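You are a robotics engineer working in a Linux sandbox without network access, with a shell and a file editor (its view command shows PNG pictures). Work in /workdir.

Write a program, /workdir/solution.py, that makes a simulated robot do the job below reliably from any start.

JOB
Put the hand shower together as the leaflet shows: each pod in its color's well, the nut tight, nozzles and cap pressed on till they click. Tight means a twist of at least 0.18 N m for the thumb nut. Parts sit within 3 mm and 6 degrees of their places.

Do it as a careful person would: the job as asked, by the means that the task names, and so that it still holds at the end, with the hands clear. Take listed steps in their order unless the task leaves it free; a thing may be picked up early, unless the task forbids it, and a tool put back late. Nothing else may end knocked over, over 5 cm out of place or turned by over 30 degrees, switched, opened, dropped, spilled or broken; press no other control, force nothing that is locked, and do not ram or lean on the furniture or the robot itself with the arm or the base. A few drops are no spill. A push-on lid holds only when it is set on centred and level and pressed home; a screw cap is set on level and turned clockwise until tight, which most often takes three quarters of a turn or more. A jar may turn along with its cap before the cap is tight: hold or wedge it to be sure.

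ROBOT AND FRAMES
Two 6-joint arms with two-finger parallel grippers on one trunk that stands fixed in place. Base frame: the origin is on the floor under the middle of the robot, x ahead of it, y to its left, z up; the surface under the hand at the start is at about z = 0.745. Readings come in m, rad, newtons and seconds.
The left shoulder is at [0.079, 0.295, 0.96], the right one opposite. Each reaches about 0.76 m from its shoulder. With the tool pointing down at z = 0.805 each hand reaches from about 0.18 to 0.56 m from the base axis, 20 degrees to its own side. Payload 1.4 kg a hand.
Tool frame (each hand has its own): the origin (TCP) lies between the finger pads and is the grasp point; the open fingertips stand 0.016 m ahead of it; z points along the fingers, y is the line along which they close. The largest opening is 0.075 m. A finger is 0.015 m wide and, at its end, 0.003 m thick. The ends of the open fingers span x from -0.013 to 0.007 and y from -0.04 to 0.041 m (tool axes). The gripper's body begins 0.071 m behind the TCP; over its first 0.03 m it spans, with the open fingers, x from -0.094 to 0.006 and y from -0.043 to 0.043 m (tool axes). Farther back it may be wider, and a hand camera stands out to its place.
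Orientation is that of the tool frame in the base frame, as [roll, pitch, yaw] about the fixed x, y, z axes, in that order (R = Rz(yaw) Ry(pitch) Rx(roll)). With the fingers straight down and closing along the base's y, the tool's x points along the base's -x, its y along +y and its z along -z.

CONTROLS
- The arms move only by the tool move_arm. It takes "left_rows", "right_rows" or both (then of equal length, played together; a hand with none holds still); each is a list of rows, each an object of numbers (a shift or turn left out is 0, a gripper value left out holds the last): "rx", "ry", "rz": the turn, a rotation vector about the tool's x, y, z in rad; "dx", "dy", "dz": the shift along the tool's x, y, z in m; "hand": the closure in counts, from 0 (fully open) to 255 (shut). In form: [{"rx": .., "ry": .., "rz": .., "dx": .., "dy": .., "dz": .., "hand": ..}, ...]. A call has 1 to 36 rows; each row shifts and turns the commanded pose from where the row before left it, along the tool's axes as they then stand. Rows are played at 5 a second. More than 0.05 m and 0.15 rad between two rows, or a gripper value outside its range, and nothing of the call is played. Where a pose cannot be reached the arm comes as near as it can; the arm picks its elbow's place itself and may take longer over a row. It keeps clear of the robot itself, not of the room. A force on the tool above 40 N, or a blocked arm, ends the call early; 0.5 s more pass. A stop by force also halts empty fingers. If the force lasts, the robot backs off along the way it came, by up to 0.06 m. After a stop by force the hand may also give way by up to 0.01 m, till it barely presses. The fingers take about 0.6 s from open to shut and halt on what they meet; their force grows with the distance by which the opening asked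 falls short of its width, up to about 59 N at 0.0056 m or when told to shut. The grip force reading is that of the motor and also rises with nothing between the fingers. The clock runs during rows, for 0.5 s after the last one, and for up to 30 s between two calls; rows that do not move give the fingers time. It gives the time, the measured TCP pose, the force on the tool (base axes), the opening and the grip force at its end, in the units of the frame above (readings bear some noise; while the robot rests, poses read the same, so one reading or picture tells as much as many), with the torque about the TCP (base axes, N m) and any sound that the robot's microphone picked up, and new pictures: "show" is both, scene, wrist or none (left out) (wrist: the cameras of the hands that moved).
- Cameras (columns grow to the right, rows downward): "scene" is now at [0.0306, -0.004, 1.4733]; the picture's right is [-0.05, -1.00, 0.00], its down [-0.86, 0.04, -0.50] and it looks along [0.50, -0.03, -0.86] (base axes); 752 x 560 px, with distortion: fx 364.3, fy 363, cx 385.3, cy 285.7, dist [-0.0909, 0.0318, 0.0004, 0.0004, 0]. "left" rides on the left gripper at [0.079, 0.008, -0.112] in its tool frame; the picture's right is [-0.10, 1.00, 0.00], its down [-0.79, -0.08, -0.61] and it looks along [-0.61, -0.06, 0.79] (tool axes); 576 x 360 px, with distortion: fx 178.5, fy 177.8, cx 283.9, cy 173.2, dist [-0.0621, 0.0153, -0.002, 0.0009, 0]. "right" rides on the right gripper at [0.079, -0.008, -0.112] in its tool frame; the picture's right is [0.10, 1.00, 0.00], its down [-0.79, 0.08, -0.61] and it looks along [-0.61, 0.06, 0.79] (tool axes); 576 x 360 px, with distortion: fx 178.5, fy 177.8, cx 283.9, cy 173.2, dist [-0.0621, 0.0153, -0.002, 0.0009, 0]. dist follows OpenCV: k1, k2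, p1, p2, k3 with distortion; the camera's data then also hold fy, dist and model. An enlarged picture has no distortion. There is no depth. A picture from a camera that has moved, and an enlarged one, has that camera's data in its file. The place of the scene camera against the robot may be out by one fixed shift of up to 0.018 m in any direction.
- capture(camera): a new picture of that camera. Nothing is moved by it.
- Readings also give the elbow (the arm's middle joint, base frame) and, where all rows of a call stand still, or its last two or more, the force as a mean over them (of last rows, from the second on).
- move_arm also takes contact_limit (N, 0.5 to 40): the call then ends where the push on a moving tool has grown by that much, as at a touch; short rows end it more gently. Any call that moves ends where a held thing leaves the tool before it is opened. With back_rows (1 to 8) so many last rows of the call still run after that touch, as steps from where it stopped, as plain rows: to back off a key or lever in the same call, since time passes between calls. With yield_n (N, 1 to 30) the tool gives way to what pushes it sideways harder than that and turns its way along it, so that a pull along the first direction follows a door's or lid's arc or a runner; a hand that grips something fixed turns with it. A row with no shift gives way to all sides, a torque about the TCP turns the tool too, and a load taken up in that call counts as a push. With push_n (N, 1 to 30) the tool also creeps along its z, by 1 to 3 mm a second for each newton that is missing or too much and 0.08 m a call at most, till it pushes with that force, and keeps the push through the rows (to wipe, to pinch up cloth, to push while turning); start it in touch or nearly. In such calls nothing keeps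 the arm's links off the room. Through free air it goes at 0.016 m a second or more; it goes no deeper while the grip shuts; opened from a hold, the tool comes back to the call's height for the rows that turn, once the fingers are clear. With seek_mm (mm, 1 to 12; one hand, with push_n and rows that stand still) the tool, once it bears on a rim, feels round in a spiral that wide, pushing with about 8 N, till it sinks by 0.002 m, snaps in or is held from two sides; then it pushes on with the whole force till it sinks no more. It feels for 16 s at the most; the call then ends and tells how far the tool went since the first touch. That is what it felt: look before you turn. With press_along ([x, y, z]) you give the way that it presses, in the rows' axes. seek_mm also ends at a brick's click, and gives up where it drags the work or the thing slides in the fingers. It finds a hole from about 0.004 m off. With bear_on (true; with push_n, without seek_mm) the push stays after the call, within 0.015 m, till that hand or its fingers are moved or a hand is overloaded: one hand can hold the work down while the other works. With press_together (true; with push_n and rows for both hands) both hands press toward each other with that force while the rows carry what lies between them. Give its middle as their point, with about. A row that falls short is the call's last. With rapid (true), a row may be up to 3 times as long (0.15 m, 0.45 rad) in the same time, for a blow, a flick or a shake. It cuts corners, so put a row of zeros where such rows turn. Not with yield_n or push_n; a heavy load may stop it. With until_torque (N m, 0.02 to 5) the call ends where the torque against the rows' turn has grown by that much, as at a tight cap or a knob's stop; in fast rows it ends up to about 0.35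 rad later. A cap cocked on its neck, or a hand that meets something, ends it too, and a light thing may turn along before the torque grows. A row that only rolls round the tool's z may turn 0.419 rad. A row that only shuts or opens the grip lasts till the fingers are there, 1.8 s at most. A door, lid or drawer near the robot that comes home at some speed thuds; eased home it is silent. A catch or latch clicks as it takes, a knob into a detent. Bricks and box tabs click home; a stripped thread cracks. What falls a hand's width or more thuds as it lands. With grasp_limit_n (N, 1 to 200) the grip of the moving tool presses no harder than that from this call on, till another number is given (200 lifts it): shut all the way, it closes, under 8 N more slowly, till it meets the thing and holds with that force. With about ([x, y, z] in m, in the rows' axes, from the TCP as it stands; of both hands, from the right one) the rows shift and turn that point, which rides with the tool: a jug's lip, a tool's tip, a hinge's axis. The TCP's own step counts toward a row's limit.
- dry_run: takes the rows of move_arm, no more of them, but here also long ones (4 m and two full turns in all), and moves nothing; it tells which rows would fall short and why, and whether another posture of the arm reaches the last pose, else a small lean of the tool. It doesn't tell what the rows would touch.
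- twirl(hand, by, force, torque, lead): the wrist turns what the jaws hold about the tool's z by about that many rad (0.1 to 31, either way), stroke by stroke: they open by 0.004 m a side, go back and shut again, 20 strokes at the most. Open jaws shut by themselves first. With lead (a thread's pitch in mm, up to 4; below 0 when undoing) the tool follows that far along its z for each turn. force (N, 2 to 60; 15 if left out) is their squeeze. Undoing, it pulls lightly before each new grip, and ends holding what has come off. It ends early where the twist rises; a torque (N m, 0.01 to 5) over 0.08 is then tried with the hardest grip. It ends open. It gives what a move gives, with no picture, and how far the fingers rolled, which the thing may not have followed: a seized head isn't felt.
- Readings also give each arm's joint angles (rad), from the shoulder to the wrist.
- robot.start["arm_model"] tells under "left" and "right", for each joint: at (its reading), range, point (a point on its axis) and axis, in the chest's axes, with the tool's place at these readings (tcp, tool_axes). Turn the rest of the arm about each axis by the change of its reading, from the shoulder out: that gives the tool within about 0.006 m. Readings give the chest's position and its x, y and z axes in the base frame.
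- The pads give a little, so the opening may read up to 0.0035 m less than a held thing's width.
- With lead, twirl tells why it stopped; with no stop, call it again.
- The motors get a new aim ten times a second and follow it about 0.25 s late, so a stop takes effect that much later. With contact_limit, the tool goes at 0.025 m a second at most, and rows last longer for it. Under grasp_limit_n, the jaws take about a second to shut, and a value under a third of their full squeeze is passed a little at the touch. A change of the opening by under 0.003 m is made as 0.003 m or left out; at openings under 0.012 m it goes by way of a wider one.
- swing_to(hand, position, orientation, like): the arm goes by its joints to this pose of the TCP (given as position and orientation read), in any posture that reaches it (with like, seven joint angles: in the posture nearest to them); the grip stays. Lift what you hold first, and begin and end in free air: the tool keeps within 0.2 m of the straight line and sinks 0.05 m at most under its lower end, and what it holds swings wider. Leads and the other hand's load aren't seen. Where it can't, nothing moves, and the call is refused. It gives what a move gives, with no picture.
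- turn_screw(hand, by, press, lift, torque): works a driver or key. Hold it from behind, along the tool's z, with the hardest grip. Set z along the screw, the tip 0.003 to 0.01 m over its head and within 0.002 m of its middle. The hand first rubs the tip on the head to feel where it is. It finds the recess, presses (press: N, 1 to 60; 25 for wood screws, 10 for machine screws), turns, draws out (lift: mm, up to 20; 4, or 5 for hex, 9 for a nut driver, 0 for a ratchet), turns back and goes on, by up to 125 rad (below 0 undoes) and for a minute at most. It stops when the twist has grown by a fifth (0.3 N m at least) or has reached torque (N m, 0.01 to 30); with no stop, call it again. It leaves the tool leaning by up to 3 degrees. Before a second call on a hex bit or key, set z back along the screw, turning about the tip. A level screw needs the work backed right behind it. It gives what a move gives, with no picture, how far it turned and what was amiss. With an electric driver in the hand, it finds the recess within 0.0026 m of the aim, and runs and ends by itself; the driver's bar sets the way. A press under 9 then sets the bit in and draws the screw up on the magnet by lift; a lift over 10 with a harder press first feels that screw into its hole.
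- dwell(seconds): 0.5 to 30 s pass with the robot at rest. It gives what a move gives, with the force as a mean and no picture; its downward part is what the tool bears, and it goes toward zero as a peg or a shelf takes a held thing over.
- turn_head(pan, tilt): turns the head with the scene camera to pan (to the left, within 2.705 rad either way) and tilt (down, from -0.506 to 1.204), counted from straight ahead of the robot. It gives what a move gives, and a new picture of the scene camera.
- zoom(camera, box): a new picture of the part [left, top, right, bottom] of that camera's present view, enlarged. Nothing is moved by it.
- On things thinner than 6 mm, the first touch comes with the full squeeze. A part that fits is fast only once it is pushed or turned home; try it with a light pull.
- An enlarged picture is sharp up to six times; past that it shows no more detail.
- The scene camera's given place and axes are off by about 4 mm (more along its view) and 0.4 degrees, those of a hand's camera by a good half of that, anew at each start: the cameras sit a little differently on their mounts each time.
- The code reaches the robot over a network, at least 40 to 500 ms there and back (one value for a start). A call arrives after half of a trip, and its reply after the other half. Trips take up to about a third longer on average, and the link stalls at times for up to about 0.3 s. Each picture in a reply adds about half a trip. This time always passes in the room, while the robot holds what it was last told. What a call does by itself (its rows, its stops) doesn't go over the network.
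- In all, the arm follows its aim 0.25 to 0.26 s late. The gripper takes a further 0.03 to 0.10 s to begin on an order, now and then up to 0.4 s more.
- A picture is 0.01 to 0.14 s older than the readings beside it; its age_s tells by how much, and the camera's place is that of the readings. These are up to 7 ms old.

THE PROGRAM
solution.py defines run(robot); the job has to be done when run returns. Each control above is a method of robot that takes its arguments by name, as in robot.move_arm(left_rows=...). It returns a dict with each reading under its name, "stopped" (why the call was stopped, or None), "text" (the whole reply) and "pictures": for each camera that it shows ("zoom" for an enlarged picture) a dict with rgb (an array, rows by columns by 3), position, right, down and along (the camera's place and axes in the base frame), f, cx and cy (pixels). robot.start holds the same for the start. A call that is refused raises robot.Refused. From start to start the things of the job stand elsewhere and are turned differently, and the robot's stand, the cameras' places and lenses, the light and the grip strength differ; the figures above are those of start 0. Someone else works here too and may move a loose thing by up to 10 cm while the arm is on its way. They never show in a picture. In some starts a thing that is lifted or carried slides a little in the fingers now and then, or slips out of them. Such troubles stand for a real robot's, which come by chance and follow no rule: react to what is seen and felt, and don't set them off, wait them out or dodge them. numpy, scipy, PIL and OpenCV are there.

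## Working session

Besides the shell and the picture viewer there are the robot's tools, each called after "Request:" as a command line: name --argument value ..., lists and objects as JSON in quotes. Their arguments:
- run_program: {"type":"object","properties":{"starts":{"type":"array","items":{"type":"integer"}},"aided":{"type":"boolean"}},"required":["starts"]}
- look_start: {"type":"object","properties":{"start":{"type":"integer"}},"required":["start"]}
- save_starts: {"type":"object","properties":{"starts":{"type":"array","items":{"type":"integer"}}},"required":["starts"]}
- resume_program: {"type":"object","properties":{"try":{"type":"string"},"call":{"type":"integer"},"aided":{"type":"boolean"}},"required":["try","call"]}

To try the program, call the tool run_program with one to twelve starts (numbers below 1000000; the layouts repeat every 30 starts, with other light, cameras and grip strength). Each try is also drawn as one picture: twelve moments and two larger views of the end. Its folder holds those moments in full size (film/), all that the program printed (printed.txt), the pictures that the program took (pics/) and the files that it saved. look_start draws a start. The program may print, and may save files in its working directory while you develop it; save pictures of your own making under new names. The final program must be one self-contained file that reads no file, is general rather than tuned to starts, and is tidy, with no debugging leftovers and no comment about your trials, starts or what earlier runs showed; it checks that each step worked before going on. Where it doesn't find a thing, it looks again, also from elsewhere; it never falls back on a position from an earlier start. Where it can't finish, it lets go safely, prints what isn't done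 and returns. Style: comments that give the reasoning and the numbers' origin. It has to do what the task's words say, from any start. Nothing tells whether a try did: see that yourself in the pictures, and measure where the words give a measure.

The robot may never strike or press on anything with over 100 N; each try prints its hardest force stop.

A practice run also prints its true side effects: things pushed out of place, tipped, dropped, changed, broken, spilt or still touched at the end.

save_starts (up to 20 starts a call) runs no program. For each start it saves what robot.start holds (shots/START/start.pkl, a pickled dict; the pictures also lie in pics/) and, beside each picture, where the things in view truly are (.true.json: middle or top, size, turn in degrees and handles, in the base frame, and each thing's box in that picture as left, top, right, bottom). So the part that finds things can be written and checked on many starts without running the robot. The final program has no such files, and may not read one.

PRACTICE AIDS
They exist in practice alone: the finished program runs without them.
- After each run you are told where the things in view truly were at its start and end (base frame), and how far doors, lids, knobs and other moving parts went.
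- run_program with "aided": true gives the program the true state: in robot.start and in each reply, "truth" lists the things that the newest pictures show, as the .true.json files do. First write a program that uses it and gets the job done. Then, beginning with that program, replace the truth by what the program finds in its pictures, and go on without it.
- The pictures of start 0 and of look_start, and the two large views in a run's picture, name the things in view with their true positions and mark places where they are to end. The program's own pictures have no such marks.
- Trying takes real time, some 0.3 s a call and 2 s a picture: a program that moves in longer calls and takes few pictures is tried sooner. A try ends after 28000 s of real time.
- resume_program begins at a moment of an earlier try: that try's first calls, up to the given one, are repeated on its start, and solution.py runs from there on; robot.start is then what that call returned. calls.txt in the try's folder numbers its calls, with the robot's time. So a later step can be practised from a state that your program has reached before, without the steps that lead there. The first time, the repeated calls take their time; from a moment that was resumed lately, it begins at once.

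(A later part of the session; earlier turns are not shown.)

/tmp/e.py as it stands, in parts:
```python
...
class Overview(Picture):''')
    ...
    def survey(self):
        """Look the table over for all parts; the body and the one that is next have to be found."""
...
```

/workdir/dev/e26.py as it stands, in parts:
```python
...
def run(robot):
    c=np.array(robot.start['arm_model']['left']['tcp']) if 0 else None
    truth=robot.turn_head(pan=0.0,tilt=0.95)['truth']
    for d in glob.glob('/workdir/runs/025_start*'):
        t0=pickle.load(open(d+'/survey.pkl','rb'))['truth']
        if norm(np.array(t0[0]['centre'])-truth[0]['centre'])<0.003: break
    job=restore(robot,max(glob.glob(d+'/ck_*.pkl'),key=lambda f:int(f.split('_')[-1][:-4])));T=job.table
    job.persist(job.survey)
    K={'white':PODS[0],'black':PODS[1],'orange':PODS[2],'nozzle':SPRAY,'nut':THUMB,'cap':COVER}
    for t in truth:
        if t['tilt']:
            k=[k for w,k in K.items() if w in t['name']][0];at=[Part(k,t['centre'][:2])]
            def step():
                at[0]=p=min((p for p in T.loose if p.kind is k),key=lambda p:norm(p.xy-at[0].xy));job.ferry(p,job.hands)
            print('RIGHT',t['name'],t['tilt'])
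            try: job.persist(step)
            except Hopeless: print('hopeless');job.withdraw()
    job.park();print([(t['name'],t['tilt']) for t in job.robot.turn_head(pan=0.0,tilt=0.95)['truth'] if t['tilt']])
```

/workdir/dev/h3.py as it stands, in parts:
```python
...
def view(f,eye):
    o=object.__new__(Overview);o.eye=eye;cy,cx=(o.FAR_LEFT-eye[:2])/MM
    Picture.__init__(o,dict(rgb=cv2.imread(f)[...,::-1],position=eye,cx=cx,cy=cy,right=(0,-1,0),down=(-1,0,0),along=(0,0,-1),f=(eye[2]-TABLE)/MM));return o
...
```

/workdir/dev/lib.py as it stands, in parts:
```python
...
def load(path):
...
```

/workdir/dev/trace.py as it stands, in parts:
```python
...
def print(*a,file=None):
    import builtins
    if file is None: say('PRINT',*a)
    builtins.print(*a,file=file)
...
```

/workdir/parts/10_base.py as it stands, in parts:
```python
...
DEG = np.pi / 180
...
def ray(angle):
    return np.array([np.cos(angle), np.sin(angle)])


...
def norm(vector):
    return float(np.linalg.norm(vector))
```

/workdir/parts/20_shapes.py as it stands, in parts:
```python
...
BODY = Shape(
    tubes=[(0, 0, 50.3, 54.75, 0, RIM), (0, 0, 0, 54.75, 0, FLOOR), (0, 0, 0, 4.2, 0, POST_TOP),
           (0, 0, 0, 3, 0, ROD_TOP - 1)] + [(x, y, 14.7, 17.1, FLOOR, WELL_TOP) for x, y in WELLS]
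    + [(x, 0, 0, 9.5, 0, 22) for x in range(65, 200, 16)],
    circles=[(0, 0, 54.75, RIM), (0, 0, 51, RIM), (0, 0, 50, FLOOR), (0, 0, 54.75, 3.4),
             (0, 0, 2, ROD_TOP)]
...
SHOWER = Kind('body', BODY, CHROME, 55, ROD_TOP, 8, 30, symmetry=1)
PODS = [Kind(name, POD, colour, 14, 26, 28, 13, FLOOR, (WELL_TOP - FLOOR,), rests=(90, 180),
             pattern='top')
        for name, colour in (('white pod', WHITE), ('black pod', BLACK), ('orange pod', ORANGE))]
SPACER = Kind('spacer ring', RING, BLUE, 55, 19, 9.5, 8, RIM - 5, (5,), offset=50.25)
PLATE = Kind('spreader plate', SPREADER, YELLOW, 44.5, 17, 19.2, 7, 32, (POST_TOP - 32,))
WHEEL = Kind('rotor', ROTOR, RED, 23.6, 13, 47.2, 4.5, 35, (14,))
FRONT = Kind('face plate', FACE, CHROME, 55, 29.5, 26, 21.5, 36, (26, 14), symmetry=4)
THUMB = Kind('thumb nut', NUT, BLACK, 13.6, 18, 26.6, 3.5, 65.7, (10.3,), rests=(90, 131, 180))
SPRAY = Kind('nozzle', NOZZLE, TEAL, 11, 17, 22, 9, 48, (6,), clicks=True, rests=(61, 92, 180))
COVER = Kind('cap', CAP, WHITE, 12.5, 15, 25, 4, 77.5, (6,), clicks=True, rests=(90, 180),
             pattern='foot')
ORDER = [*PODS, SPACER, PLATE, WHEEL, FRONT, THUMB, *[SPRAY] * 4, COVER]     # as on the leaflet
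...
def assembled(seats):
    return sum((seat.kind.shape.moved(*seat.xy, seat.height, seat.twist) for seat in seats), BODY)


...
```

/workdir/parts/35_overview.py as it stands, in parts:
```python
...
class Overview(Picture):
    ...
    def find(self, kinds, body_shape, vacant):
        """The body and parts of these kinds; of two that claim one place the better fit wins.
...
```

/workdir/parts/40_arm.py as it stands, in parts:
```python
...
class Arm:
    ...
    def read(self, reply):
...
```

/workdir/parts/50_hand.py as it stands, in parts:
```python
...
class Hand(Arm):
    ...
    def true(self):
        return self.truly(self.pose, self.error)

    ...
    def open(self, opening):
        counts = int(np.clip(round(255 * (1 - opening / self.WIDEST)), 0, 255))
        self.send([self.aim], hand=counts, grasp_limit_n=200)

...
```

```bash
cd /workdir && cat parts/90_steps.py; cat dev/trace.py; cat build.py
```

```text
# ---------------------------------------------------------------- the leaflet's steps

class Job(Handler):
    SWEEP = 105 * DEG    # the wrist rolls this far either way; its limit is 118 degrees
    THREAD = 6.1         # mm that the nut is screwed down, at 1 mm a turn
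    TIGHT = 0.29         # N m: the 0.18 asked for, and three times the reading's noise on top

    def __init__(self, robot):
        super().__init__(robot)
        self.turned = 0.0        # by how much (rad) the nut has been turned
        self.twists = [0.0]      # with which it has resisted, step by step
        self.tight = False

    def work(self):
        self.persist(self.survey)
        self.persist(self.place_body)
        while self.todo:
            self.persist(self.assemble)
            if self.seats[-1].kind is THUMB:
                self.persist(self.tighten)
        self.park()

    def persist(self, step):
        """Do a step; after trouble clear the hands, look again and try anew."""
        lost = False
        for _ in range(10):
            try:
                if lost:
                    self.withdraw()
                    self.survey()
                    lost = False
                return step()
            except Tipped as news:
                print(f'Seen: {news}.')
            except (Trouble, self.robot.Refused) as trouble:
                lost = True
                print(f'Trouble: {trouble}.')
                for hand in self.out:
                    hand.mistrust(5 * MM, 3 * MM, 1 * DEG)
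        raise Hopeless

    # -- step 1: the body goes where upright hands can work on it

    def work_places(self):
        """Places for the body, best first, each with the parts that are in the way there."""
        table, body = self.table, self.table.body
        loose = np.array([(*part.xy, part.kind.radius * MM) for part in table.loose])
        found = []
        for x, y, twist in np.mgrid[0.28:0.52:0.01, -0.15:0.151:0.015, -24:25:8].reshape(3, -1).T:
            there = Part(SHOWER, (x, y), body.yaw + twist * DEG)
            # An upright hand reaches 0.48 m from its arm's hub.
            near, far = sorted(norm(there.xy - hand.hub) for hand in self.hands)
            spine = there.xy + np.outer(np.arange(0, 0.21, 0.02), ray(there.yaw))
            radius = np.where(np.arange(len(spine)) == 0, 62 * MM, 13 * MM)
            if near > 0.445 or (table.margin(spine) < radius).any():
                continue
            other_gaps, gaps = ((np.linalg.norm(spine[:, None] - things[:, :2], axis=2)
                                 - radius[:, None] - things[:, 2]).min(0)
                                for things in (table.others[:, [0, 1, 3]], loose))
            if other_gaps.min(initial=1) < 0.04:
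                continue
            cost = (40 * max(0, near - 0.42) + 25 * max(0, far - 0.44) + 40 * max(0, far - 0.48)
                    + np.where(gaps < 0.016, 1.2, 20 * np.maximum(0, 0.03 - gaps)).sum()
                    + abs(twist) / 100 + 0.5 * norm(there.xy - body.xy))
            found.append((cost, there, [part for part, gap in zip(table.loose, gaps) if gap < 0.016]))
        return [place[1:] for place in sorted(found, key=lambda place: place[0])]

    def place_body(self):
        body = self.table.body
        if not any(hand.error.any() for hand in self.hands):
            # The body cannot be mistaken for a neighbour, so the scene camera's error is found on it.
            ways = [(cost, hand, way) for hand in self.hands for cost, *way in self.planner.grasps(hand, body)]
            if not ways:
                raise Trouble('the body is out of reach')
            _, first, way = min(ways, key=lambda option: option[0])
            self.approach(first, body, self.planner.grasp(body, *way))
            for hand in set(self.hands) - {first}:
                hand.error[:2], hand.doubt[:2, :2] = first.error[:2], np.eye(2) * (7 * MM) ** 2
        for there, in_the_way in self.work_places()[:40]:
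            target = Target(there.xy, np.array([there.yaw]), over=55 * MM)
            if norm(there.xy - body.xy) < 15 * MM and not in_the_way:
                return
            for part in in_the_way:
                self.ferry(part, self.hands, [there.tubes()])
            if self.shift(body, [target]):
                return
        raise Trouble('there is no place for the body')

    # -- steps 2 to 9: a part goes into its seat

    def free_seats(self, kind):
        places = [np.zeros(2)]
        if kind in PODS:
            places = [WELLS[self.well_colours.index(kind)]]
        if kind is SPRAY:
            twist = next(seat.twist for seat in self.seats if seat.kind is FRONT)
            places = [hole for hole in HOLES @ turn(UP * twist)[:2, :2].T
                      if all(norm(hole - seat.xy) > 10 for seat in self.seats if seat.kind is SPRAY)]
        return [Seat(kind, place, kind.seat) for place in places]

    def target(self, seat):
        body = self.table.body
        yaws = body.yaw + np.arange(4) * np.pi / 2 if seat.kind is FRONT else ROUND
        top = body.shape.tubes[:, 5].max() * MM
        return Target(seat.pose(body)[:2, 3], yaws, height=seat.height * MM, over=top + 14 * MM)

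    def fetch(self, kind):
        """Take a part in such a way that it can be fitted; gives the hand and the seat."""
        parts = sorted((part for part in self.table.loose if part.kind is kind),
                       key=lambda part: norm(part.xy - self.table.body.xy))
        if not parts:
            raise Trouble(f'the {kind.name} has not been seen')
        seats = self.free_seats(kind)
        fitter = min(self.hands, key=lambda hand: min(norm(self.target(seat).xy - hand.hub) for seat in seats))
        for _ in range(3):
            for seat in seats:
                choice = self.planner.transfer(parts[0], self.target(seat), self.planner.STEEPEST)
                if choice and not parts[0].tilt:
                    self.take(choice[0], parts[0], choice[1])
                    return choice[0], seat
            self.ferry(parts[0], [fitter])
        raise Trouble(f'no hand can take the {kind.name} to the body')

    def peek(self, hand, seat):
        """The face plate hides the body from the camera, so it is held aside for the look."""
        def above(aside=0):
            pose = seat.pose(self.table.body, self.target(seat).over)
            return shifted(pose, aside) @ inverse(hand.grip)

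        away = bearing(-hand.true[:2, 0])
        asides = [55 * MM * np.r_[ray(away + angle * DEG), 0]
                  for angle in (0, 45, -45, 90, -90, 135, -135)]
        aside = asides[np.argmax(hand.can_reach([above(1.2 * aside) for aside in asides]))]
        # The hand arrives in the direction in which it will return, so that the backlash stays put.
        hand.move(above(), above(1.2 * aside), above(aside), step=12 * MM)
        self.sight(hand, self.table.body, 5 * MM)
        hand.move(above(), step=12 * MM)

    def gauge(self, hand, seat):
        """See the held part and the body in one picture: the way to its seat, and its height."""
        body, kind = self.table.body, seat.kind
        picture = hand.look(np.vstack([around(hand.carried, kind, 5 * MM),
                                       around(seat.pose(body), kind, 12 * MM)]))
        self.check_hold(hand, picture)
        if kind is not FRONT and not hand.measure(picture, body):
            self.sight(hand, body, 6 * MM)
        return seat.pose(body)[:2, 3] - hand.carried[:2, 3], hand.carried[2, 3] - TABLE

    def align(self, hand, seat, level):
        """Hold the part just above `level`, so that a dip takes it into its seat; gives its height."""
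        foot = hand.grip[:3, 3]

        def hover(rise=0.0):
            there = seat.pose(self.table.body, level + 6 * MM + rise)
            return shifted(there, (*-6 * MM * hand.drift(foot), 0)) @ inverse(hand.grip)

        misses, shortfalls, far_off = [], [], True
        hand.descend(hover(8 * MM), hover(), misses)
        for attempts_left in range(6, -1, -1):
            miss, height = self.gauge(hand, seat)
            miss -= (height - level) * hand.drift(foot)
            if not far_off:
                shortfalls.append(miss)
            askew = turn_vector(hover()[:3, :3] @ hand.true[:3, :3].T)
            askew[2] *= bool(seat.kind.symmetry)
            far_off = norm(miss) > 5 * MM or not 0 < height - level < 11 * MM or norm(askew) > 2 * DEG
            if not attempts_left or not far_off and norm(miss) < 0.9 * MM:
                return height
            if far_off:
                hand.descend(hover(14 * MM), hover(), misses)
            else:
                hand.inch(miss + aim_off(shortfalls), foot)

    def lower(self, hand, seat, height):
        hand.move(seat.pose(self.table.body, height) @ inverse(hand.grip), step=3 * MM, settle=False, rest=2)

    def works_in(self, hand, seat, level):
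        """Stir the part until it has sunk below `level`; tells whether it has."""
        for effort in range(4):
            miss, height = self.gauge(hand, seat)
            if height < level or effort == 3 or norm(miss) > 6 * MM:
                return height < level
            if effort:
                hand.press(1 + 2 * effort)
            # The face plate's square hole has to meet the post's corners, too.
            wiggle = (5 + 2 * effort) * DEG if seat.kind is FRONT else 0
            hand.stir(miss, hand.grip[:3, 3], (8 + 4 * effort) * MM, wiggle)

    def slides_home(self, hand, seat):
        """Lead a loosely fitting part past its narrow places and down; tells whether it went."""
        first, *later = ((seat.height + entry) * MM for entry in seat.kind.entries)
        hand.dip(self.align(hand, seat, first) - first + 6 * MM, hand.grip[:3, 3])
        # Only the readings tell the face plate's height, and under load they are up to 3 mm low.
        sunk = 4 * MM if seat.kind is FRONT else 1.2 * MM
        if not self.works_in(hand, seat, first - sunk):
            return False
        for level in later:
            self.lower(hand, seat, level - 8 * MM)
            if not self.works_in(hand, seat, level - sunk):
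                return False
        if seat.kind is THUMB:
            seat.height += self.THREAD
        self.lower(hand, seat, (seat.height - 4) * MM)
        return self.works_in(hand, seat, (seat.height + 3) * MM)

    def clicks_home(self, hand, seat):
        """Set a nozzle or the cap on and press until it clicks; tells whether it did."""
        level = (seat.height + seat.kind.entries[0]) * MM
        hand.clicked = False
        hand.dip(self.align(hand, seat, level) - level + 5 * MM, hand.grip[:3, 3])
        miss, _ = self.gauge(hand, seat)
        for radius in (6 * MM, 10 * MM):
            if norm(miss) > 1.5 * MM:
                hand.stir(miss, hand.grip[:3, 3], radius)
                miss, _ = self.gauge(hand, seat)
        # They click at 10 to 14 N; the wrist buckles above 25 N.
        for force in (8, 14, 19, 23):
            if norm(miss) < 2.2 * MM and not hand.clicked:
                hand.press(force)
        if not hand.clicked:
            # A click between two calls can go unheard, and then lifting would take the shower along.
            miss, height = self.gauge(hand, seat)
            return hand.clicked or norm(miss) < 1.5 * MM and height < (seat.height + 1.3) * MM
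        return True

    def rise_of(self, hand, seat):
        """Look at a part that has been let go: how far it is above its seat (inf if it is not there)."""
        body = self.table.body
        rest = assembled(other for other in self.seats if other is not seat)
        body.shape = rest + seat.kind.shape.moved(*seat.xy, seat.height, seat.twist)
        try:
            offset = hand.inspect(self.sight(hand, body, 3 * MM), body, seat, rest)
            if offset is not None and seat.kind.symmetry:
                seat.twist += offset[1]
        finally:
            body.shape = assembled(self.seats)
        return np.inf if offset is None else offset[0]

    def assemble(self):
        kind, body = self.todo[0], self.table.body
        hand, seat = self.fetch(kind)
        part = hand.held
        seat.twist = self.over(hand, self.target(seat)) - body.yaw
        self.check_hold(hand)
        for _ in range(3):
            seat.height = kind.seat
            if kind is FRONT:
                self.peek(hand, seat)
            else:
                self.sight(hand, body, 5 * MM)
            if self.clicks_home(hand, seat) if kind.clicks else self.slides_home(hand, seat):
                self.let_go(hand)
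                gripped_at = hand.true
                hand.lift(30 * MM)
                rise = self.rise_of(hand, seat)
                if rise < 2.5 * MM or kind.clicks:
                    self.seats.append(seat)
                    self.todo.pop(0)
                    self.table.loose.remove(part)
                    body.shape = assembled(self.seats)
                    return
                hand.move(gripped_at)
                hand.shut()
                hand.held = part
                self.check_hold(hand)
            hand.lift((kind.seat + kind.entries[0] + 12) * MM + TABLE - hand.carried[2, 3])
        raise Trouble(f'the {kind.name} does not go home')

    # -- step 7: the nut is turned home

    def tighten(self):
        """Screw the nut down stroke by stroke, regripping it, until the twist is enough."""
        body, nut = self.table.body, self.seats[-1]
        hand = min(self.hands, key=lambda hand: norm(body.xy - hand.hub))
        outward = bearing(body.xy - hand.hub)

        def tool(axis, roll, tip):
            axes = turn(UP * (outward + roll)) @ DOWN
            return frame(np.r_[axis, TABLE + tip] - axes @ Hand.TIP, axes)

        def arc(axis, end, tips, step):
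            """A path from the present roll to `end`, in rows of `step` (rad)."""
            start = wrap(bearing(-hand.true[:2, 0]) - outward)
            rows = np.linspace((start, tips[0]), (end, tips[1]), int(abs(end - start) / step) + 2)
            return hand.reach(hand.asked([tool(axis, *row) for row in rows[1:]]))

        self.travel(hand, tool(body.xy, self.SWEEP, (nut.height + 30) * MM))
        if not hand.calibrated:
            hand.calibrate()
        hand.open((THUMB.width + 18) * MM)
        self.sight(hand, body, 5 * MM)
        twists, free = self.twists, (self.THREAD - 0.75) * 2 * np.pi
        idle = []        # what the wrist's own friction adds to the twist
        for _ in range(20):
            # The fingertips stay well above the face plate's hub, which is as wide as the nut.
            tip = (nut.height + 5) * MM
            hand.follow(np.vstack([
                arc(body.xy, self.SWEEP, (tip + 4 * MM, tip + 12 * MM), 0.14),
                hand.reach(hand.asked([tool(body.xy, self.SWEEP, tip + up * MM) for up in (8, 4, 1, 0)]))]))
            rise = self.rise_of(hand, nut)
            if np.isinf(rise):
                raise Trouble('the thumb nut is not to be seen on its rod')
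            nut.height += rise / MM / 2
            hand.shut()
            if not hand.spans(THUMB):
                raise Trouble('the thumb nut is not in the fingers')
            # The pads have centred the hand on the nut; across them the picture tells where it is.
            *axis, tip = apply(hand.true, Hand.TIP) - UP * TABLE
            axis += hand.true[:2, 0] * (hand.true[:2, 0] @ (body.xy - axis))
            roll, strained = self.SWEEP, 0.0
            while roll > -self.SWEEP and strained < 50 * DEG and twists[-1] < self.TIGHT:
                # The twist rises over some 35 degrees, and then the body would turn along.
                rising = max(twists[-2:]) > 0.08
                step = 6 * DEG if rising else max(25 * DEG, free - self.turned)
                strained += step * rising
                end, fast = max(roll - step, -self.SWEEP), step > 25 * DEG
                try:
                    # Pushing down holds the body on the table.
                    hand.follow(arc(axis, end, (tip, tip), 0.13 if fast else 0.07), settle=False, rest=1,
                                push=7 + 10 * strained, **{'until_torque': 0.22} if fast else {})
                    twists.append(hand.twist - np.median(idle or [0.05]))
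                except Stopped:
                    end = wrap(bearing(-hand.true[:2, 0]) - outward)
                    twists.append(0.1)
                if fast and twists[-1] < 0.08:
                    idle.append(hand.twist)
                self.turned += roll - end
                nut.height = max(THUMB.seat, nut.height - (roll - end) / (2 * np.pi))
                roll = end
                say('  roll %.0f twist %.2f h %.1f turned %.2f' % (roll / DEG, twists[-1], nut.height, self.turned / 2 / np.pi), handstate(hand))  # DEV
            hand.relax()
            hand.open((THUMB.width + 18) * MM)
            if twists[-1] >= (self.TIGHT if strained < 50 * DEG else 0.22):
                hand.lift(25 * MM)
                nut.height = THUMB.seat
                # A nut that has jammed on its way down twists as hard as a tight one.
                self.tight = self.rise_of(hand, nut) < 2.5 * MM or self.turned > free
                break
        if not self.tight:
            raise Trouble('the thumb nut does not get tight')


def run(robot):
    job = Job(robot)
    try:
        job.work()
        print('The hand shower is assembled.')
    except Hopeless:
        with contextlib.suppress(Trouble, Tipped, robot.Refused):
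            job.withdraw()
        with contextlib.suppress(Trouble, robot.Refused):
            job.park()
        left = [kind.name for kind in job.todo] + ['tightening the nut'] * (not job.tight)
        print('Not done:', ', '.join(left) or 'taking the hands aside')
import re,copy,pickle,os,time,functools,traceback
np.set_printoptions(precision=1,suppress=True,linewidth=200,floatmode='fixed')
_log=open('log.txt','w',buffering=1);_state=dict(calls=0,clock=0,pics=0,depth=0,truth=None)
os.makedirs('fit',exist_ok=True)
def say(*a): print('%3d %5.0f'%(_state['calls'],_state['clock']),' '*_state['depth'],*a,file=_log)
class Spy:
    def __init__(s,r): s._r=r;s.start=r.start;s.Refused=r.Refused
    def __getattr__(s,n):
        f=getattr(s._r,n)
        def g(**k):
            r=f(**k);_state['calls']+=1;_state['clock']=r.get('clock',_state['clock'])
            if r.get('truth'): _state['truth']=r['truth']
            if r.get('pictures'): _state['pics']+=1
            if r.get('stopped'): say('STOPPED',r['stopped'])
            if r.get('heard') and n in ('zoom','capture'): say('HEARD in',n,r['heard'])
            odd=[l for l in r['text'].splitlines() if not re.match(r'(left|right)(_(position|orientation|force|mean force|wrist_torque|width|grip_force|joint angles|elbow):| joints allow)|clock|chest|head |truth|stops so far|picture',l)] if n not in('zoom','capture') else []
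            if odd: say('TEXT',n,odd,[k for k in r if not k.startswith(('left','right','clock','chest','head ','stopped','text','pictures','heard'))])
            return r
        return g
def short(v):
    if isinstance(v,Hand): return v.side
    if isinstance(v,Part): return '%s@%s%s'%(v.kind.name,v.xy*1e3,'/%d'%v.tilt if v.tilt else '')
    if isinstance(v,Kind): return v.name
    if isinstance(v,Seat): return v.kind.name
    if isinstance(v,Target): return 'T%s/%d'%(v.xy*1e3,v.tilt)
    if isinstance(v,np.ndarray) and v.shape==(4,4): return str((v[:3,3]-[0,0,TABLE])*1e3)
    if isinstance(v,np.ndarray) and v.ndim==1 and len(v)<4 and abs(v).max()<1: return str(v*1e3)
    if isinstance(v,float): return '%.4g'%v
    if isinstance(v,(list,tuple)): return '('+','.join(short(x) for x in v[:4])+')'
    return str(v)[:40]
def traced(cls,names,after=None):
    for n in names.split():
        if not hasattr(cls,n): continue
        def mk(f,n):
            @functools.wraps(f)
            def g(self,*a,**k):
                if not after: say(n,*map(short,a))
                _state['depth']+=1
                try: r=f(self,*a,**k)
                except Exception as e:
                    _state['depth']-=1;say('!!',n,repr(e)[:150]);raise
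                _state['depth']-=1
                if after: say(n,*after(self,a,r))
                return r
            return g
        setattr(cls,n,mk(getattr(cls,n),n))
def handstate(h):
    r=h.reply;s='tcp%s'%((h.true[:3,3]-[0,0,TABLE])*1e3)
    if h.held: s+=' foot%s lean %.1f'%((h.carried[:3,3]-[0,0,TABLE])*1e3,lean(h.carried)/DEG)
    return s+' F%s Mz %.2f w %.1f'%(np.array(r.get(h.side+'_mean force',r[h.side+'_force'])),r[h.side+'_wrist_torque'][2],h.width*1e3)
_fit=Picture.fit
def fit(self,shape,pose_of,cov,hidden=None,blind=None,**k):
    m=_fit(self,shape,pose_of,cov,hidden,blind,**k);_state['match']=m
    if self.size[0]<1000 and not _state.get('quiet'):
        if not hasattr(self,'im'): self.im=np.clip(255*(self.rgb/255.)**0.7,0,255).astype(np.uint8);self.n=0;self.name='fit/%03d'%_state['calls'];self.rec=[]
        T=pose_of(m.x);P,D=shape.edges(inverse(T)[:3,3])
        if hidden is not None: P=P[~hidden(T,P)]
        col=[(0,255,0),(255,0,255),(255,255,0),(0,255,255)][self.n%4]
        for u in self.project(apply(T,P))[::2]: cv2.circle(self.im,tuple(int(round(a*16)) for a in u),10,col,-1,cv2.LINE_AA,4)
        cv2.putText(self.im,'%s q%.2f'%(self.name[4:],m.quality),(4,14+14*self.n),0,0.45,col,1,cv2.LINE_AA);self.n+=1
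        cv2.imwrite(self.name+'.jpg',self.im[...,::-1],[cv2.IMWRITE_JPEG_QUALITY,92])
        self.rec.append(dict(T=T,x=m.x,cov=cov,q=m.quality,T0=pose_of(0*m.x),hand=_state.get('hand')))
        pickle.dump(dict(pic=_state['pics'],f=self.focal,c=self.centre,rgb=self.rgb.astype(np.uint8),rec=self.rec,truth=_state['truth']),open(self.name+'.pkl','wb'))
    return m
Picture.fit=fit
_stances=Part.stances
_rec=Hand.recognise
def recognise(self,picture,part):
    _state['quiet']=1
    try: return _rec(self,picture,part)
    finally: _state['quiet']=0
Hand.recognise=recognise
_screens=Hand.screens
def screens(self,picture,with_held):
    _state['hand']=dict(side=self.side,width=self.width,mount=self.mount,grip=self.grip,held=self.held and self.held.kind.name,true=self.true,with_held=with_held)
    return _screens(self,picture,with_held)
Hand.screens=screens
def _view(s): cv2.imwrite('fit/view%03d.jpg'%_state['calls'],s.rgb[...,::-1].astype(np.uint8));return ''
def _m(): m=_state['match'];return 'q%.2f'%m.quality
traced(Job,'survey approach take put ferry place_body assemble slides_home clicks_home peek tighten drag erect withdraw tamp')
traced(Hand,'inspect',lambda s,a,r:(a[2].kind.name,_m(),_state['match'].x*[1e3,1e3,1e3,1/DEG],'model h %.1f'%a[2].height))
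traced(Overview,'find',lambda s,a,r:(_view(s),len(r),*map(short,r)))
traced(Job,'travel',lambda s,a,r:(a[0].side,'to',short(a[1]),handstate(a[0])))
traced(Hand,'move',lambda s,a,r:('to',short(a[-1]),handstate(s)))
traced(Hand,'inch',lambda s,a,r:(a[0]*1e3,handstate(s)))
traced(Hand,'shut press twist stir dip',lambda s,a,r:(*map(short,a),handstate(s)))
traced(Hand,'recognise',lambda s,a,r:(r,a[1].tilt,'%.0f'%(a[1].yaw/DEG)))
traced(Picture,'busyness',lambda s,a,r:(a[1],'%.2f'%r))
traced(Job,'gauge',lambda s,a,r:(r[0]*1e3,'h %.1f'%(r[1]*1e3),handstate(a[0])))
traced(Hand,'calibrate',lambda s,a,r:(_m(),_state['match'].x*1e3))
traced(Hand,'measure',lambda s,a,r:(a[1].kind.name,_m(),'dx',_state['match'].x*[1e3,1e3,1/DEG,1e3,1e3,1e3,1/DEG,1/DEG,1/DEG],'at',a[1].xy*1e3,'%.1f'%(a[1].yaw/DEG),'err',s.error*[1e3,1e3,1e3,1/DEG,1/DEG,1/DEG]))
traced(Hand,'feel',lambda s,a,r:(_m(),'dx',_state['match'].x*np.repeat([1e3,1/DEG],3),'grip',s.grip[:3,3]*1e3))
_moves=[];_follow=Arm.follow
def follow(self,path,settle=True,**o):
    if 1: return _follow(self,path,settle,**o)
    d=dict(side=self.side,q0=self.q,aim0=self.aim,path=np.array(path),aims=self.leads(path),settle=settle,held=getattr(self,'held',None) and self.held.kind.name,call=_state['calls'])
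    _follow(self,path,settle,**o);d.update(q=self.q,J=self.jacobian);_moves.append(d);pickle.dump(_moves,open('moves.pkl','wb'))
Arm.follow=follow
_KINDS=[SHOWER,*PODS,SPACER,PLATE,WHEEL,FRONT,THUMB,SPRAY,COVER]
def _enc(v,memo):
    if isinstance(v,Kind): return ('K',_KINDS.index(v))
    if isinstance(v,Hand) and memo.get('top'): return ('H',v.side)
    if isinstance(v,(Part,Shape,Table,Seat)):
        if id(v) in memo: return ('R',id(v))
        memo[id(v)]=1;return ('O',type(v).__name__,id(v),{k:_enc(x,memo) for k,x in vars(v).items()})
    if isinstance(v,(list,tuple,set)): return ('L',type(v).__name__,[_enc(x,memo) for x in v])
    if isinstance(v,dict): return ('D',[(_enc(k,memo),_enc(x,memo)) for k,x in v.items()])
    return ('V',v)
def _dec(e,memo):
    t=e[0]
    if t=='K': return _KINDS[e[1]]
    if t=='H': return memo[e[1]]
    if t=='R': return memo[e[1]]
    if t=='O':
        o=object.__new__(globals()[e[1]]);memo[e[2]]=o;e[1]=='Part' and setattr(o,'tilt',0);vars(o).update({k:_dec(x,memo) for k,x in e[3].items()});return o
    if t=='L': return dict(list=list,tuple=tuple,set=set)[e[1]](_dec(x,memo) for x in e[2])
    if t=='D': return {_dec(k,memo):_dec(x,memo) for k,x in e[1]}
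    return e[1]
def checkpoint(job,tag=''):
    memo=dict(top=1);st={k:v for k,v in job.robot.start.items() if k!='pictures'}
    st['pictures']={c:{**p,'rgb':np.zeros((*p['rgb'].shape[:2],0))} for c,p in job.robot.start['pictures'].items()}
    job.table.inland=job.table.inland.astype(np.float16);d=dict(start=st,job={k:_enc(v,memo) for k,v in vars(job).items() if k not in('robot','hands','planner','scout')},
      hands=[{k:_enc(v,memo) for k,v in vars(h).items() if k not in('robot','reply','chain','lens')} for h in job.hands])
    pickle.dump(d,open('ck_%d.pkl'%_state['calls'],'wb'));say('CHECKPOINT',tag)
def restore(robot,path):
    d=pickle.load(open(path,'rb'));spy=Spy(robot);spy.start=d['start'];job=Job(spy);memo={h.side:h for h in job.hands}
    for k,e in d['job'].items():
        v=_dec(e,memo)
        if k=='table': vars(job.table).update(vars(v))
        else: setattr(job,k,v)
    r=spy.dwell(seconds=0.5)
    for h,hd in zip(job.hands,d['hands']): vars(h).update({k:_dec(e,memo) for k,e in hd.items()});h.read(r)
    return job


_persist=Job.persist
def persist(self,step):
    _persist(self,step);checkpoint(self,step.__name__+' '+(self.seats[-1].kind.name if self.seats else ''))
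Job.persist=persist
def print(*a,file=None):
    import builtins
    if file is None: say('PRINT',*a)
    builtins.print(*a,file=file)
_run=run
def run(robot):
    try: _run(Spy(robot))
    except Exception: say(traceback.format_exc()[-900:]);raise
import sys,glob,re
# usage: build.py [final] [extra files appended]
args=sys.argv[1:]; final='final' in args
src=''.join(open(f).read() for f in sorted(glob.glob('parts/*.py')))
if final: src=''.join(l for l in src.splitlines(True) if '# DEV' not in l)
for f in args:
    if f.endswith('.py'): src+='\n\n'+open(f).read()
open('solution.py','w').write(src)
compile(src,'solution.py','exec'); print(len(src.splitlines()),'lines')
```

```bash
cd /workdir && cat dev/g5.py; echo ----; cat dev/h3.py; echo ----; cat dev/mock.py; echo ---; cat dev/lib.py; cat py
```

```text
exec(open('/workdir/dev/lib.py').read())
import time,os
K={'body':SHOWER,'white':PODS[0],'black':PODS[1],'orange':PODS[2],'spacer':SPACER,'spreader':PLATE,'rotor':WHEEL,'face':FRONT,'nozzle':SPRAY,'nut':THUMB,'cap':COVER}
_rate=Overview.rate
def rate(s,p,d): p.q=_rate(s,p,d);return p.q
Overview.rate=rate
for f in sys.argv[1:]:
    d=pickle.load(open(f+'/survey.pkl','rb'));ov=Overview(d['tiles']);t0=time.time()
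    n=int(f.split('start')[1]);truth=d.get('truth') or json.load(open(f'/workdir/shots/{n%30}/pics/000_scene.true.json'))['things']
    F=ov.find(ORDER,BODY);out=[]
    for p in F:
        c=[(norm(np.array(t['centre'][:2])-(0.0745*ray(t['yaw']*DEG) if p.kind is SHOWER else 0)-p.xy),t['tilt']) for t in truth if any(w in t['name'] and k is p.kind for w,k in K.items())]
        e,tl=min(c) if c else (9,0)
        if e>0.022 or tl or p.tilt or p.q<0.5: out.append('%s q%.2f e%.0f tilt %d/%d'%(p.kind.name,p.q,e*1e3,p.tilt,tl))
    print(f[-11:],len(F),'%.1fs'%(time.time()-t0),out,flush=True)
----
exec(open('/workdir/dev/lib.py').read())
def view(f,eye):
    o=object.__new__(Overview);o.eye=eye;cy,cx=(o.FAR_LEFT-eye[:2])/MM
    Picture.__init__(o,dict(rgb=cv2.imread(f)[...,::-1],position=eye,cx=cx,cy=cy,right=(0,-1,0),down=(-1,0,0),along=(0,0,-1),f=(eye[2]-TABLE)/MM));return o
if __name__=='__main__':
  eye=np.array(pickle.load(open('runs/025_start42/survey.pkl','rb'))['tiles'][0]['position'])
  for n in (142,168,196,229,342):
    o=view('runs/026_start42/fit/view%d.jpg'%n,eye)
    c=o.rounds(NOZZLE,400);dist=np.linalg.norm(c-(0.498,-0.30),axis=1)
    print(n,[(int(i),round(dist[i]*1e3),o.has_colour(Part(SPRAY,c[i])),round(max(o.rate(s,3*MM) for s in Part(SPRAY,c[i]).stances()),2)) for i in np.flatnonzero(dist<0.025)])
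    print([(p.xy,p.tilt) for p in o.find([SPRAY]*4,BODY)])
----
import glob,pickle,sys,time,json,os,traceback
exec(''.join(open(f).read() for f in sorted(glob.glob('/workdir/parts/*.py'))))
np.set_printoptions(precision=0,suppress=True,linewidth=200)
say=lambda *a:None;handstate=lambda h:''
K={'body':SHOWER,'white':PODS[0],'black':PODS[1],'orange':PODS[2],'spacer':SPACER,'spreader':PLATE,'rotor':WHEEL,'face':FRONT,'nozzle':SPRAY,'nut':THUMB,'cap':COVER}
S={}
def send(self,aims,rest=0,hand=None,**o):
    for a in np.atleast_2d(aims):
        q0=self.q;self.q=np.clip(self.q,a-self.PLAY[0],a-self.PLAY[1]);S['rows']+=1
        if S.get('screw'): S['turn']+=abs(self.q[5]-q0[5])
    S['rows']+=rest+4;self.aim=a.copy();(self.pose,),(self.jacobian,)=self.chain.forward(self.q)
    self.twist=0.05+max(0,S['turn']-38)*0.46
    if hand is not None:
        j=S['job'];self.width=0.075*(1-hand/255)
        if hand==255: self.width=min(j.table.loose+[j.table.body],key=lambda p:norm(p.xy-self.true[:2,3])-p.kind.offset*MM).kind.width*MM if not(j.seats and j.seats[-1].kind is THUMB and S['turn']<38.6 and norm(j.table.body.xy-self.true[:2,3])<.02) else .0266
Arm.send=send
Arm.anchor=lambda s:setattr(s,"aim",s.q)
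Hand.recognise=lambda *a:False
Hand.look=lambda s,p:S.__setitem__('rows',S['rows']+4);Hand.measure=Hand.feel=lambda *a:True;Hand.inspect=lambda *a:np.zeros(2)
def calibrate(s): s.calibrated=True
Hand.calibrate=calibrate
def press(s,f): s.clicked=True
Hand.press=press
_follow=Arm.follow
def follow(s,p,settle=True,push=0,**o):
    S['screw']=push>5;_follow(s,p,settle,0,**o);S['screw']=0
Arm.follow=follow
_drag=Handler.drag
def drag(self,part):
    h=min(self.hands,key=lambda h:norm(part.xy-h.hub));w=self.planner.dragging(h,part,.08)
    S['log']+=' DRAG:%s %.3f %s'%(part.kind.name[:3],norm(part.xy-h.hub),w and np.array(w)/DEG);_drag(self,part)
Handler.drag=drag
def survey(self):
    self.park()
    if self.table.body: return
    T=S['truth'];P=[]
    for t in T:
        for w,k in K.items():
            if w in t['name']:
                p=Part(k,t['centre'][:2],t['yaw']*DEG)
                if k is SHOWER: p.xy-=0.0745*ray(p.yaw);self.table.body=p
                else: self.table.loose.append(p)
    self.well_colours=PODS
    f=f"/workdir/runs/019_start{S['n']+60}/survey.pkl"
    if os.path.exists(f):
        ov=Overview(pickle.load(open(f,'rb'))['tiles']);F=ov.find(ORDER,BODY);self.table.inland,self.table.others=ov.ground(F)
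        self.table.others[:,:2]+=self.table.body.xy-[p for p in F if p.kind is SHOWER][0].xy
    else: self.table.inland=np.tile((0.95-np.arange(800)*MM-min(t['centre'][0] for t in T)+.04)[:,None],(1,1400))
Handler.survey=survey
_take=Handler.take
def take(self,hand,part,way):
    S['log']+=' %s:%s%d'%(part.kind.name[:3],hand.side[0],round(way[1]/DEG));_take(self,hand,part,way)
Handler.take=take
_init=Handler.__init__
def init(self,r): _init(self,r);S['job']=self
Handler.__init__=init
def print(*a): S['log']+=' ['+' '.join(map(str,a))+']'
if os.environ.get('TIP'):
    def run(R):
        j=Job(R);j.survey();rng=np.random.default_rng(S['n'])
        for p in [p for p in j.table.loose if p.kind.rests]:
            if min(norm(p.xy-h.hub) for h in j.hands)>0.6: continue
            p.tilt=int(rng.choice(p.kind.rests));p.yaw=rng.uniform(0,6.28);S['log']+='\n   %s %d:'%(p.kind.name,p.tilt)
            try: j.ferry(p,j.hands)
            except Trouble as e: print(e)
    _put=Handler.put
    def put(self,hand,t):
        S['log']+='>%d'%t.tilt;_put(self,hand,t);S['log']+='(%d)'%(180-lean(hand.true)/DEG)
    Handler.put=put
for n in map(int,sys.argv[1:]):
    class R:
        start=pickle.load(open(f'/workdir/shots/{n}/start.pkl','rb'))
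        class Refused(Exception): pass
    S.update(n=n,rows=0,turn=0,log='',truth=json.load(open(f'/workdir/shots/{n}/pics/000_scene.true.json'))['things']);t=time.time()
    try: run(R)
    except Exception: traceback.print_exc()
    sys.stdout.write('%d robot %.0fs cpu %.0fs body %s %s\n'%(n,S['rows']/5,time.time()-t,S['job'].table.body.xy*1e3,S['log']));sys.stdout.flush()
---
import glob,pickle,sys,json
exec(''.join(open(f).read() for f in sorted(glob.glob('/workdir/parts/*.py'))))
np.set_printoptions(precision=3,suppress=True,linewidth=200)
say=lambda *a:None;handstate=lambda h:''
_src=open('/workdir/dev/trace.py').read()
exec(_src[_src.index('_KINDS='):_src.index('def checkpoint')])
def load(path):
    d=pickle.load(open(path,'rb'))
    class R:
        start=d['start']
        class Refused(Exception): pass
    job=Job(R);memo={h.side:h for h in job.hands}
    for k,e in d['job'].items():
        v=_dec(e,memo)
        if k=='table': vars(job.table).update(vars(v))
        else: setattr(job,k,v)
    for h,hd in zip(job.hands,d['hands']): vars(h).update({k:_dec(e,memo) for k,e in hd.items()})
    return job
#!/bin/bash
PYTHONPATH=/workdir:/workdir/src:$PYTHONPATH OMP_NUM_THREADS=1 OPENBLAS_NUM_THREADS=1 exec python3 "$@"
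```

```bash
cd /workdir && sed -i 's/ov.find(ORDER,BODY)/ov.find(ORDER,BODY,[])/' dev/g5.py dev/mock.py && sed -i 's/f=(eye\[2\]-TABLE)\/MM));return o/f=(eye[2]-TABLE)\/MM));o.bare=o.bare_table();return o/; s/has_colour/plausible/; s/find(\[SPRAY\]\*4,BODY)/find([SPRAY]*4,BODY,[])/' dev/h3.py && ls -d runs/019_start* runs/025_start* | wc -l; (./py dev/g5.py runs/019_start* > /tmp/g5a.txt 2>&1 &) ; ./py dev/g5.py runs/025_start* ; sleep 100; cat /tmp/g5a.txt
```

```text
15
025_start42 14 8.0s ['orange pod q0.94 e9 tilt 0/180', 'cap q0.81 e10 tilt 0/180', 'white pod q0.70 e9 tilt 0/180', 'nozzle q0.48 e9 tilt 61/61']
025_start55 14 6.8s ['body q0.48 e4 tilt 0/0', 'black pod q0.84 e3 tilt 90/91', 'white pod q0.63 e4 tilt 90/92', 'nozzle q0.56 e4 tilt 92/93']
025_start59 14 6.7s ['orange pod q0.95 e10 tilt 0/180', 'nozzle q0.75 e10 tilt 0/180', 'cap q0.72 e10 tilt 0/180', 'black pod q0.82 e9 tilt 90/90']
019_start60 14 6.3s []
019_start61 14 5.4s []
019_start63 14 5.9s []
019_start66 14 5.5s []
019_start67 14 4.9s []
019_start72 14 5.9s []
019_start73 14 5.9s []
019_start77 14 5.9s []
019_start80 14 6.4s []
019_start83 14 5.9s []
019_start85 14 5.5s ['spreader plate q0.91 e25 tilt 0/0']
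019_start88 14 5.2s []
```

```bash
cd /workdir && cat > dev/j1.py <<'E'
__name__='x'
exec(open('/workdir/dev/h3.py').read())
import time
eye=np.array(pickle.load(open('runs/025_start42/survey.pkl','rb'))['tiles'][0]['position'])
K={'body':SHOWER,'white':PODS[0],'black':PODS[1],'orange':PODS[2],'spacer':SPACER,'spreader':PLATE,'rotor':WHEEL,'face':FRONT,'nozzle':SPRAY,'nut':THUMB,'cap':COVER}
_rate=Overview.rate
def rate(s,p,d): p.q=_rate(s,p,d);return p.q
Overview.rate=rate
for f in sys.argv[1:]:
    n=int(f.split('start')[1].split('/')[0]);truth=json.load(open(f'/workdir/shots/{n%30}/pics/000_scene.true.json'))['things']
    ov=view(f,eye);F=ov.find(ORDER,BODY,[]);out=[]
    for p in F:
        c=[(norm(np.array(t['centre'][:2])-(0.0745*ray(t['yaw']*DEG) if p.kind is SHOWER else 0)-p.xy),t['tilt']) for t in truth if any(w in t['name'] and k is p.kind for w,k in K.items())]
        e,tl=min(c) if c else (9,0)
        if e>0.03 or tl or p.tilt or p.q<0.5: out.append('%s q%.2f e%.0f tilt %d/%d'%(p.kind.name,p.q,e*1e3,p.tilt,tl))
    print(f[5:18],len(F),out,flush=True)
E
(for d in runs/027_start*; do ls $d/fit/view*.jpg | head -1; done > /tmp/l.txt; ./py dev/j1.py $(head -6 /tmp/l.txt) > /tmp/a.txt 2>&1 & ./py dev/j1.py $(tail -6 /tmp/l.txt); wait; cat /tmp/a.txt)
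```

```text
027_start139/ 14 []
027_start141/ 14 ['face plate q0.49 e9 tilt 0/0', 'body q0.48 e3 tilt 0/0']
027_start144/ 14 []
027_start145/ 14 []
027_start146/ 14 []
027_start147/ 14 []
027_start128/ 14 []
027_start130/ 14 []
027_start134/ 14 []
027_start135/ 14 []
027_start136/ 14 []
027_start138/ 14 []
```

```bash
cd /workdir && cat > dev/j2.py <<'E'
__name__='x'
exec(open('/workdir/dev/h3.py').read())
import re
eye=np.array(pickle.load(open('runs/025_start42/survey.pkl','rb'))['tiles'][0]['position'])
_rate=Overview.rate
def rate(s,p,d): p.q=_rate(s,p,d);return p.q
Overview.rate=rate
for f in sys.argv[1:]:
    d=f.split('/fit')[0];n=int(f[-7:-4])
    cks=[c for c in glob.glob(d+'/ck_*.pkl') if int(re.findall(r'ck_(\d+)',c)[0])<=n]
    if not cks: continue
    job=load(max(cks,key=lambda c:int(re.findall(r'ck_(\d+)',c)[0])))
    ov=view(f,eye);F=ov.find(job.todo,assembled(job.seats),[])
    print(f[5:],len(F),'of',len(job.todo)+1,['%s q%.2f /%d %s'%(p.kind.name,p.q,p.tilt,(p.xy*1e3).round()) for p in F if p.tilt or p.q<0.55],flush=True)
E
(for d in runs/027_start*; do ls $d/fit/view*.jpg | tail -n +2; done > /tmp/l.txt; wc -l /tmp/l.txt; split -n l/2 /tmp/l.txt /tmp/l_; ./py dev/j2.py $(cat /tmp/l_aa) > /tmp/a.txt 2>&1 & ./py dev/j2.py $(cat /tmp/l_ab); wait; cat /tmp/a.txt)
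```

```text
64 /tmp/l.txt
027_start144/fit/view128.jpg 13 of 14 ['body q0.53 /0 [280. -55.]']
027_start144/fit/view150.jpg 13 of 14 ['body q0.53 /0 [280. -55.]']
027_start144/fit/view165.jpg 13 of 14 ['body q0.53 /0 [280. -55.]']
027_start144/fit/view188.jpg 13 of 14 ['body q0.53 /0 [280. -55.]']
027_start145/fit/view070.jpg 14 of 14 []
027_start145/fit/view143.jpg 13 of 13 []
027_start145/fit/view315.jpg 8 of 8 []
027_start145/fit/view609.jpg 5 of 5 []
027_start146/fit/view323.jpg 6 of 6 []
027_start147/fit/view320.jpg 7 of 7 ['thumb nut q0.55 /180 [297. -35.]']
027_start147/fit/view350.jpg 2 of 7 ['body q0.39 /0 [351.   8.]', 'cap q0.44 /90 [477.  21.]']
027_start147/fit/view366.jpg 3 of 7 ['cap q0.41 /90 [ 463. -218.]']
027_start147/fit/view376.jpg 4 of 7 ['cap q0.43 /0 [ 423. -187.]', 'thumb nut q0.38 /90 [271.   4.]']
027_start147/fit/view386.jpg 4 of 7 ['cap q0.47 /90 [715. 194.]', 'nozzle q0.46 /0 [ 528. -236.]', 'thumb nut q0.37 /131 [287. -40.]']
027_start147/fit/view393.jpg 3 of 7 ['cap q0.42 /90 [ 464. -218.]']
027_start147/fit/view403.jpg 4 of 7 ['cap q0.41 /0 [ 424. -187.]', 'thumb nut q0.38 /90 [272.   2.]']
027_start147/fit/view413.jpg 4 of 7 ['cap q0.48 /90 [715. 194.]', 'nozzle q0.46 /0 [ 528. -236.]', 'thumb nut q0.39 /131 [288. -40.]']
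027_start147/fit/view420.jpg 3 of 7 ['cap q0.43 /90 [ 464. -219.]']
027_start147/fit/view430.jpg 4 of 7 ['cap q0.41 /0 [ 424. -188.]', 'thumb nut q0.38 /90 [ 322. -294.]']
027_start147/fit/view440.jpg 4 of 7 ['cap q0.64 /90 [317.  99.]', 'nozzle q0.45 /0 [ 528. -236.]', 'thumb nut q0.38 /131 [287. -40.]']
027_start147/fit/view447.jpg 4 of 7 ['cap q0.44 /90 [ 464. -219.]', 'thumb nut q0.41 /90 [268.  41.]']
027_start147/fit/view457.jpg 3 of 7 ['cap q0.46 /90 [422.  54.]']
027_start147/fit/view467.jpg 4 of 7 ['cap q0.65 /90 [317.  98.]', 'nozzle q0.46 /0 [ 529. -236.]', 'thumb nut q0.39 /131 [287. -40.]']
027_start147/fit/view474.jpg 3 of 7 ['cap q0.43 /90 [ 463. -219.]']
027_start147/fit/view484.jpg 3 of 7 ['cap q0.41 /90 [715. 193.]']
027_start147/fit/view494.jpg 4 of 7 ['cap q0.64 /90 [317.  97.]', 'nozzle q0.47 /0 [ 529. -236.]', 'thumb nut q0.37 /131 [287. -40.]']
027_start147/fit/view501.jpg 3 of 7 ['cap q0.62 /90 [414.  93.]']
027_start147/fit/view511.jpg 3 of 7 ['cap q0.42 /90 [715. 193.]']
027_start147/fit/view521.jpg 4 of 7 ['cap q0.65 /90 [317.  96.]', 'nozzle q0.50 /0 [ 528. -236.]', 'thumb nut q0.36 /131 [287. -40.]']
027_start147/fit/view528.jpg 3 of 7 ['cap q0.49 /90 [410.  84.]']
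027_start147/fit/view538.jpg 3 of 7 ['cap q0.42 /0 [ 423. -189.]']
027_start147/fit/view548.jpg 4 of 7 ['cap q0.67 /90 [317.  95.]', 'nozzle q0.51 /0 [ 528. -236.]', 'thumb nut q0.36 /131 [287. -40.]']
027_start128/fit/view026.jpg 14 of 14 []
027_start128/fit/view136.jpg 12 of 12 []
027_start130/fit/view267.jpg 7 of 7 ['body q0.54 /0 [ 315. -104.]', 'thumb nut q0.66 /180 [ 267. -164.]']
027_start130/fit/view274.jpg 7 of 7 ['body q0.53 /0 [ 315. -104.]', 'thumb nut q0.66 /180 [ 267. -164.]']
027_start130/fit/view281.jpg 7 of 7 ['body q0.53 /0 [ 315. -104.]', 'thumb nut q0.66 /180 [ 267. -164.]']
027_start130/fit/view288.jpg 7 of 7 ['body q0.53 /0 [ 315. -104.]', 'thumb nut q0.66 /180 [ 267. -164.]']
027_start130/fit/view295.jpg 7 of 7 ['body q0.53 /0 [ 315. -104.]', 'thumb nut q0.67 /180 [ 267. -164.]']
027_start130/fit/view302.jpg 7 of 7 ['body q0.53 /0 [ 315. -104.]', 'thumb nut q0.66 /180 [ 267. -164.]']
027_start130/fit/view309.jpg 7 of 7 ['body q0.53 /0 [ 315. -104.]', 'thumb nut q0.66 /180 [ 267. -164.]']
027_start130/fit/view316.jpg 7 of 7 ['body q0.54 /0 [ 315. -104.]', 'thumb nut q0.66 /180 [ 267. -164.]']
027_start130/fit/view323.jpg 7 of 7 ['body q0.53 /0 [ 315. -104.]', 'thumb nut q0.67 /180 [ 267. -164.]']
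027_start134/fit/view058.jpg 14 of 14 []
027_start135/fit/view296.jpg 7 of 7 []
027_start135/fit/view480.jpg 6 of 6 []
027_start136/fit/view491.jpg 5 of 5 []
027_start136/fit/view579.jpg 5 of 5 []
027_start136/fit/view660.jpg 5 of 5 []
027_start136/fit/view764.jpg 4 of 4 []
027_start138/fit/view048.jpg 14 of 14 []
027_start138/fit/view219.jpg 9 of 9 []
027_start138/fit/view556.jpg 3 of 3 []
027_start139/fit/view091.jpg 14 of 14 ['black pod q0.89 /90 [426.  14.]', 'nozzle q0.55 /0 [ 677. -157.]']
027_start139/fit/view295.jpg 8 of 8 []
027_start139/fit/view592.jpg 5 of 5 ['nozzle q0.54 /0 [ 677. -157.]']
027_start141/fit/view139.jpg 11 of 11 ['face plate q0.50 /0 [ 489. -315.]']
027_start141/fit/view179.jpg 10 of 10 ['face plate q0.50 /0 [ 489. -315.]']
027_start141/fit/view277.jpg 8 of 8 ['face plate q0.55 /0 [ 490. -315.]']
027_start144/fit/view053.jpg 13 of 14 ['body q0.53 /0 [280. -55.]']
027_start144/fit/view068.jpg 13 of 14 ['body q0.52 /0 [280. -55.]']
027_start144/fit/view083.jpg 13 of 14 ['body q0.52 /0 [280. -55.]']
027_start144/fit/view098.jpg 13 of 14 ['body q0.53 /0 [280. -55.]']
027_start144/fit/view113.jpg 13 of 14 ['body q0.53 /0 [280. -55.]']
```

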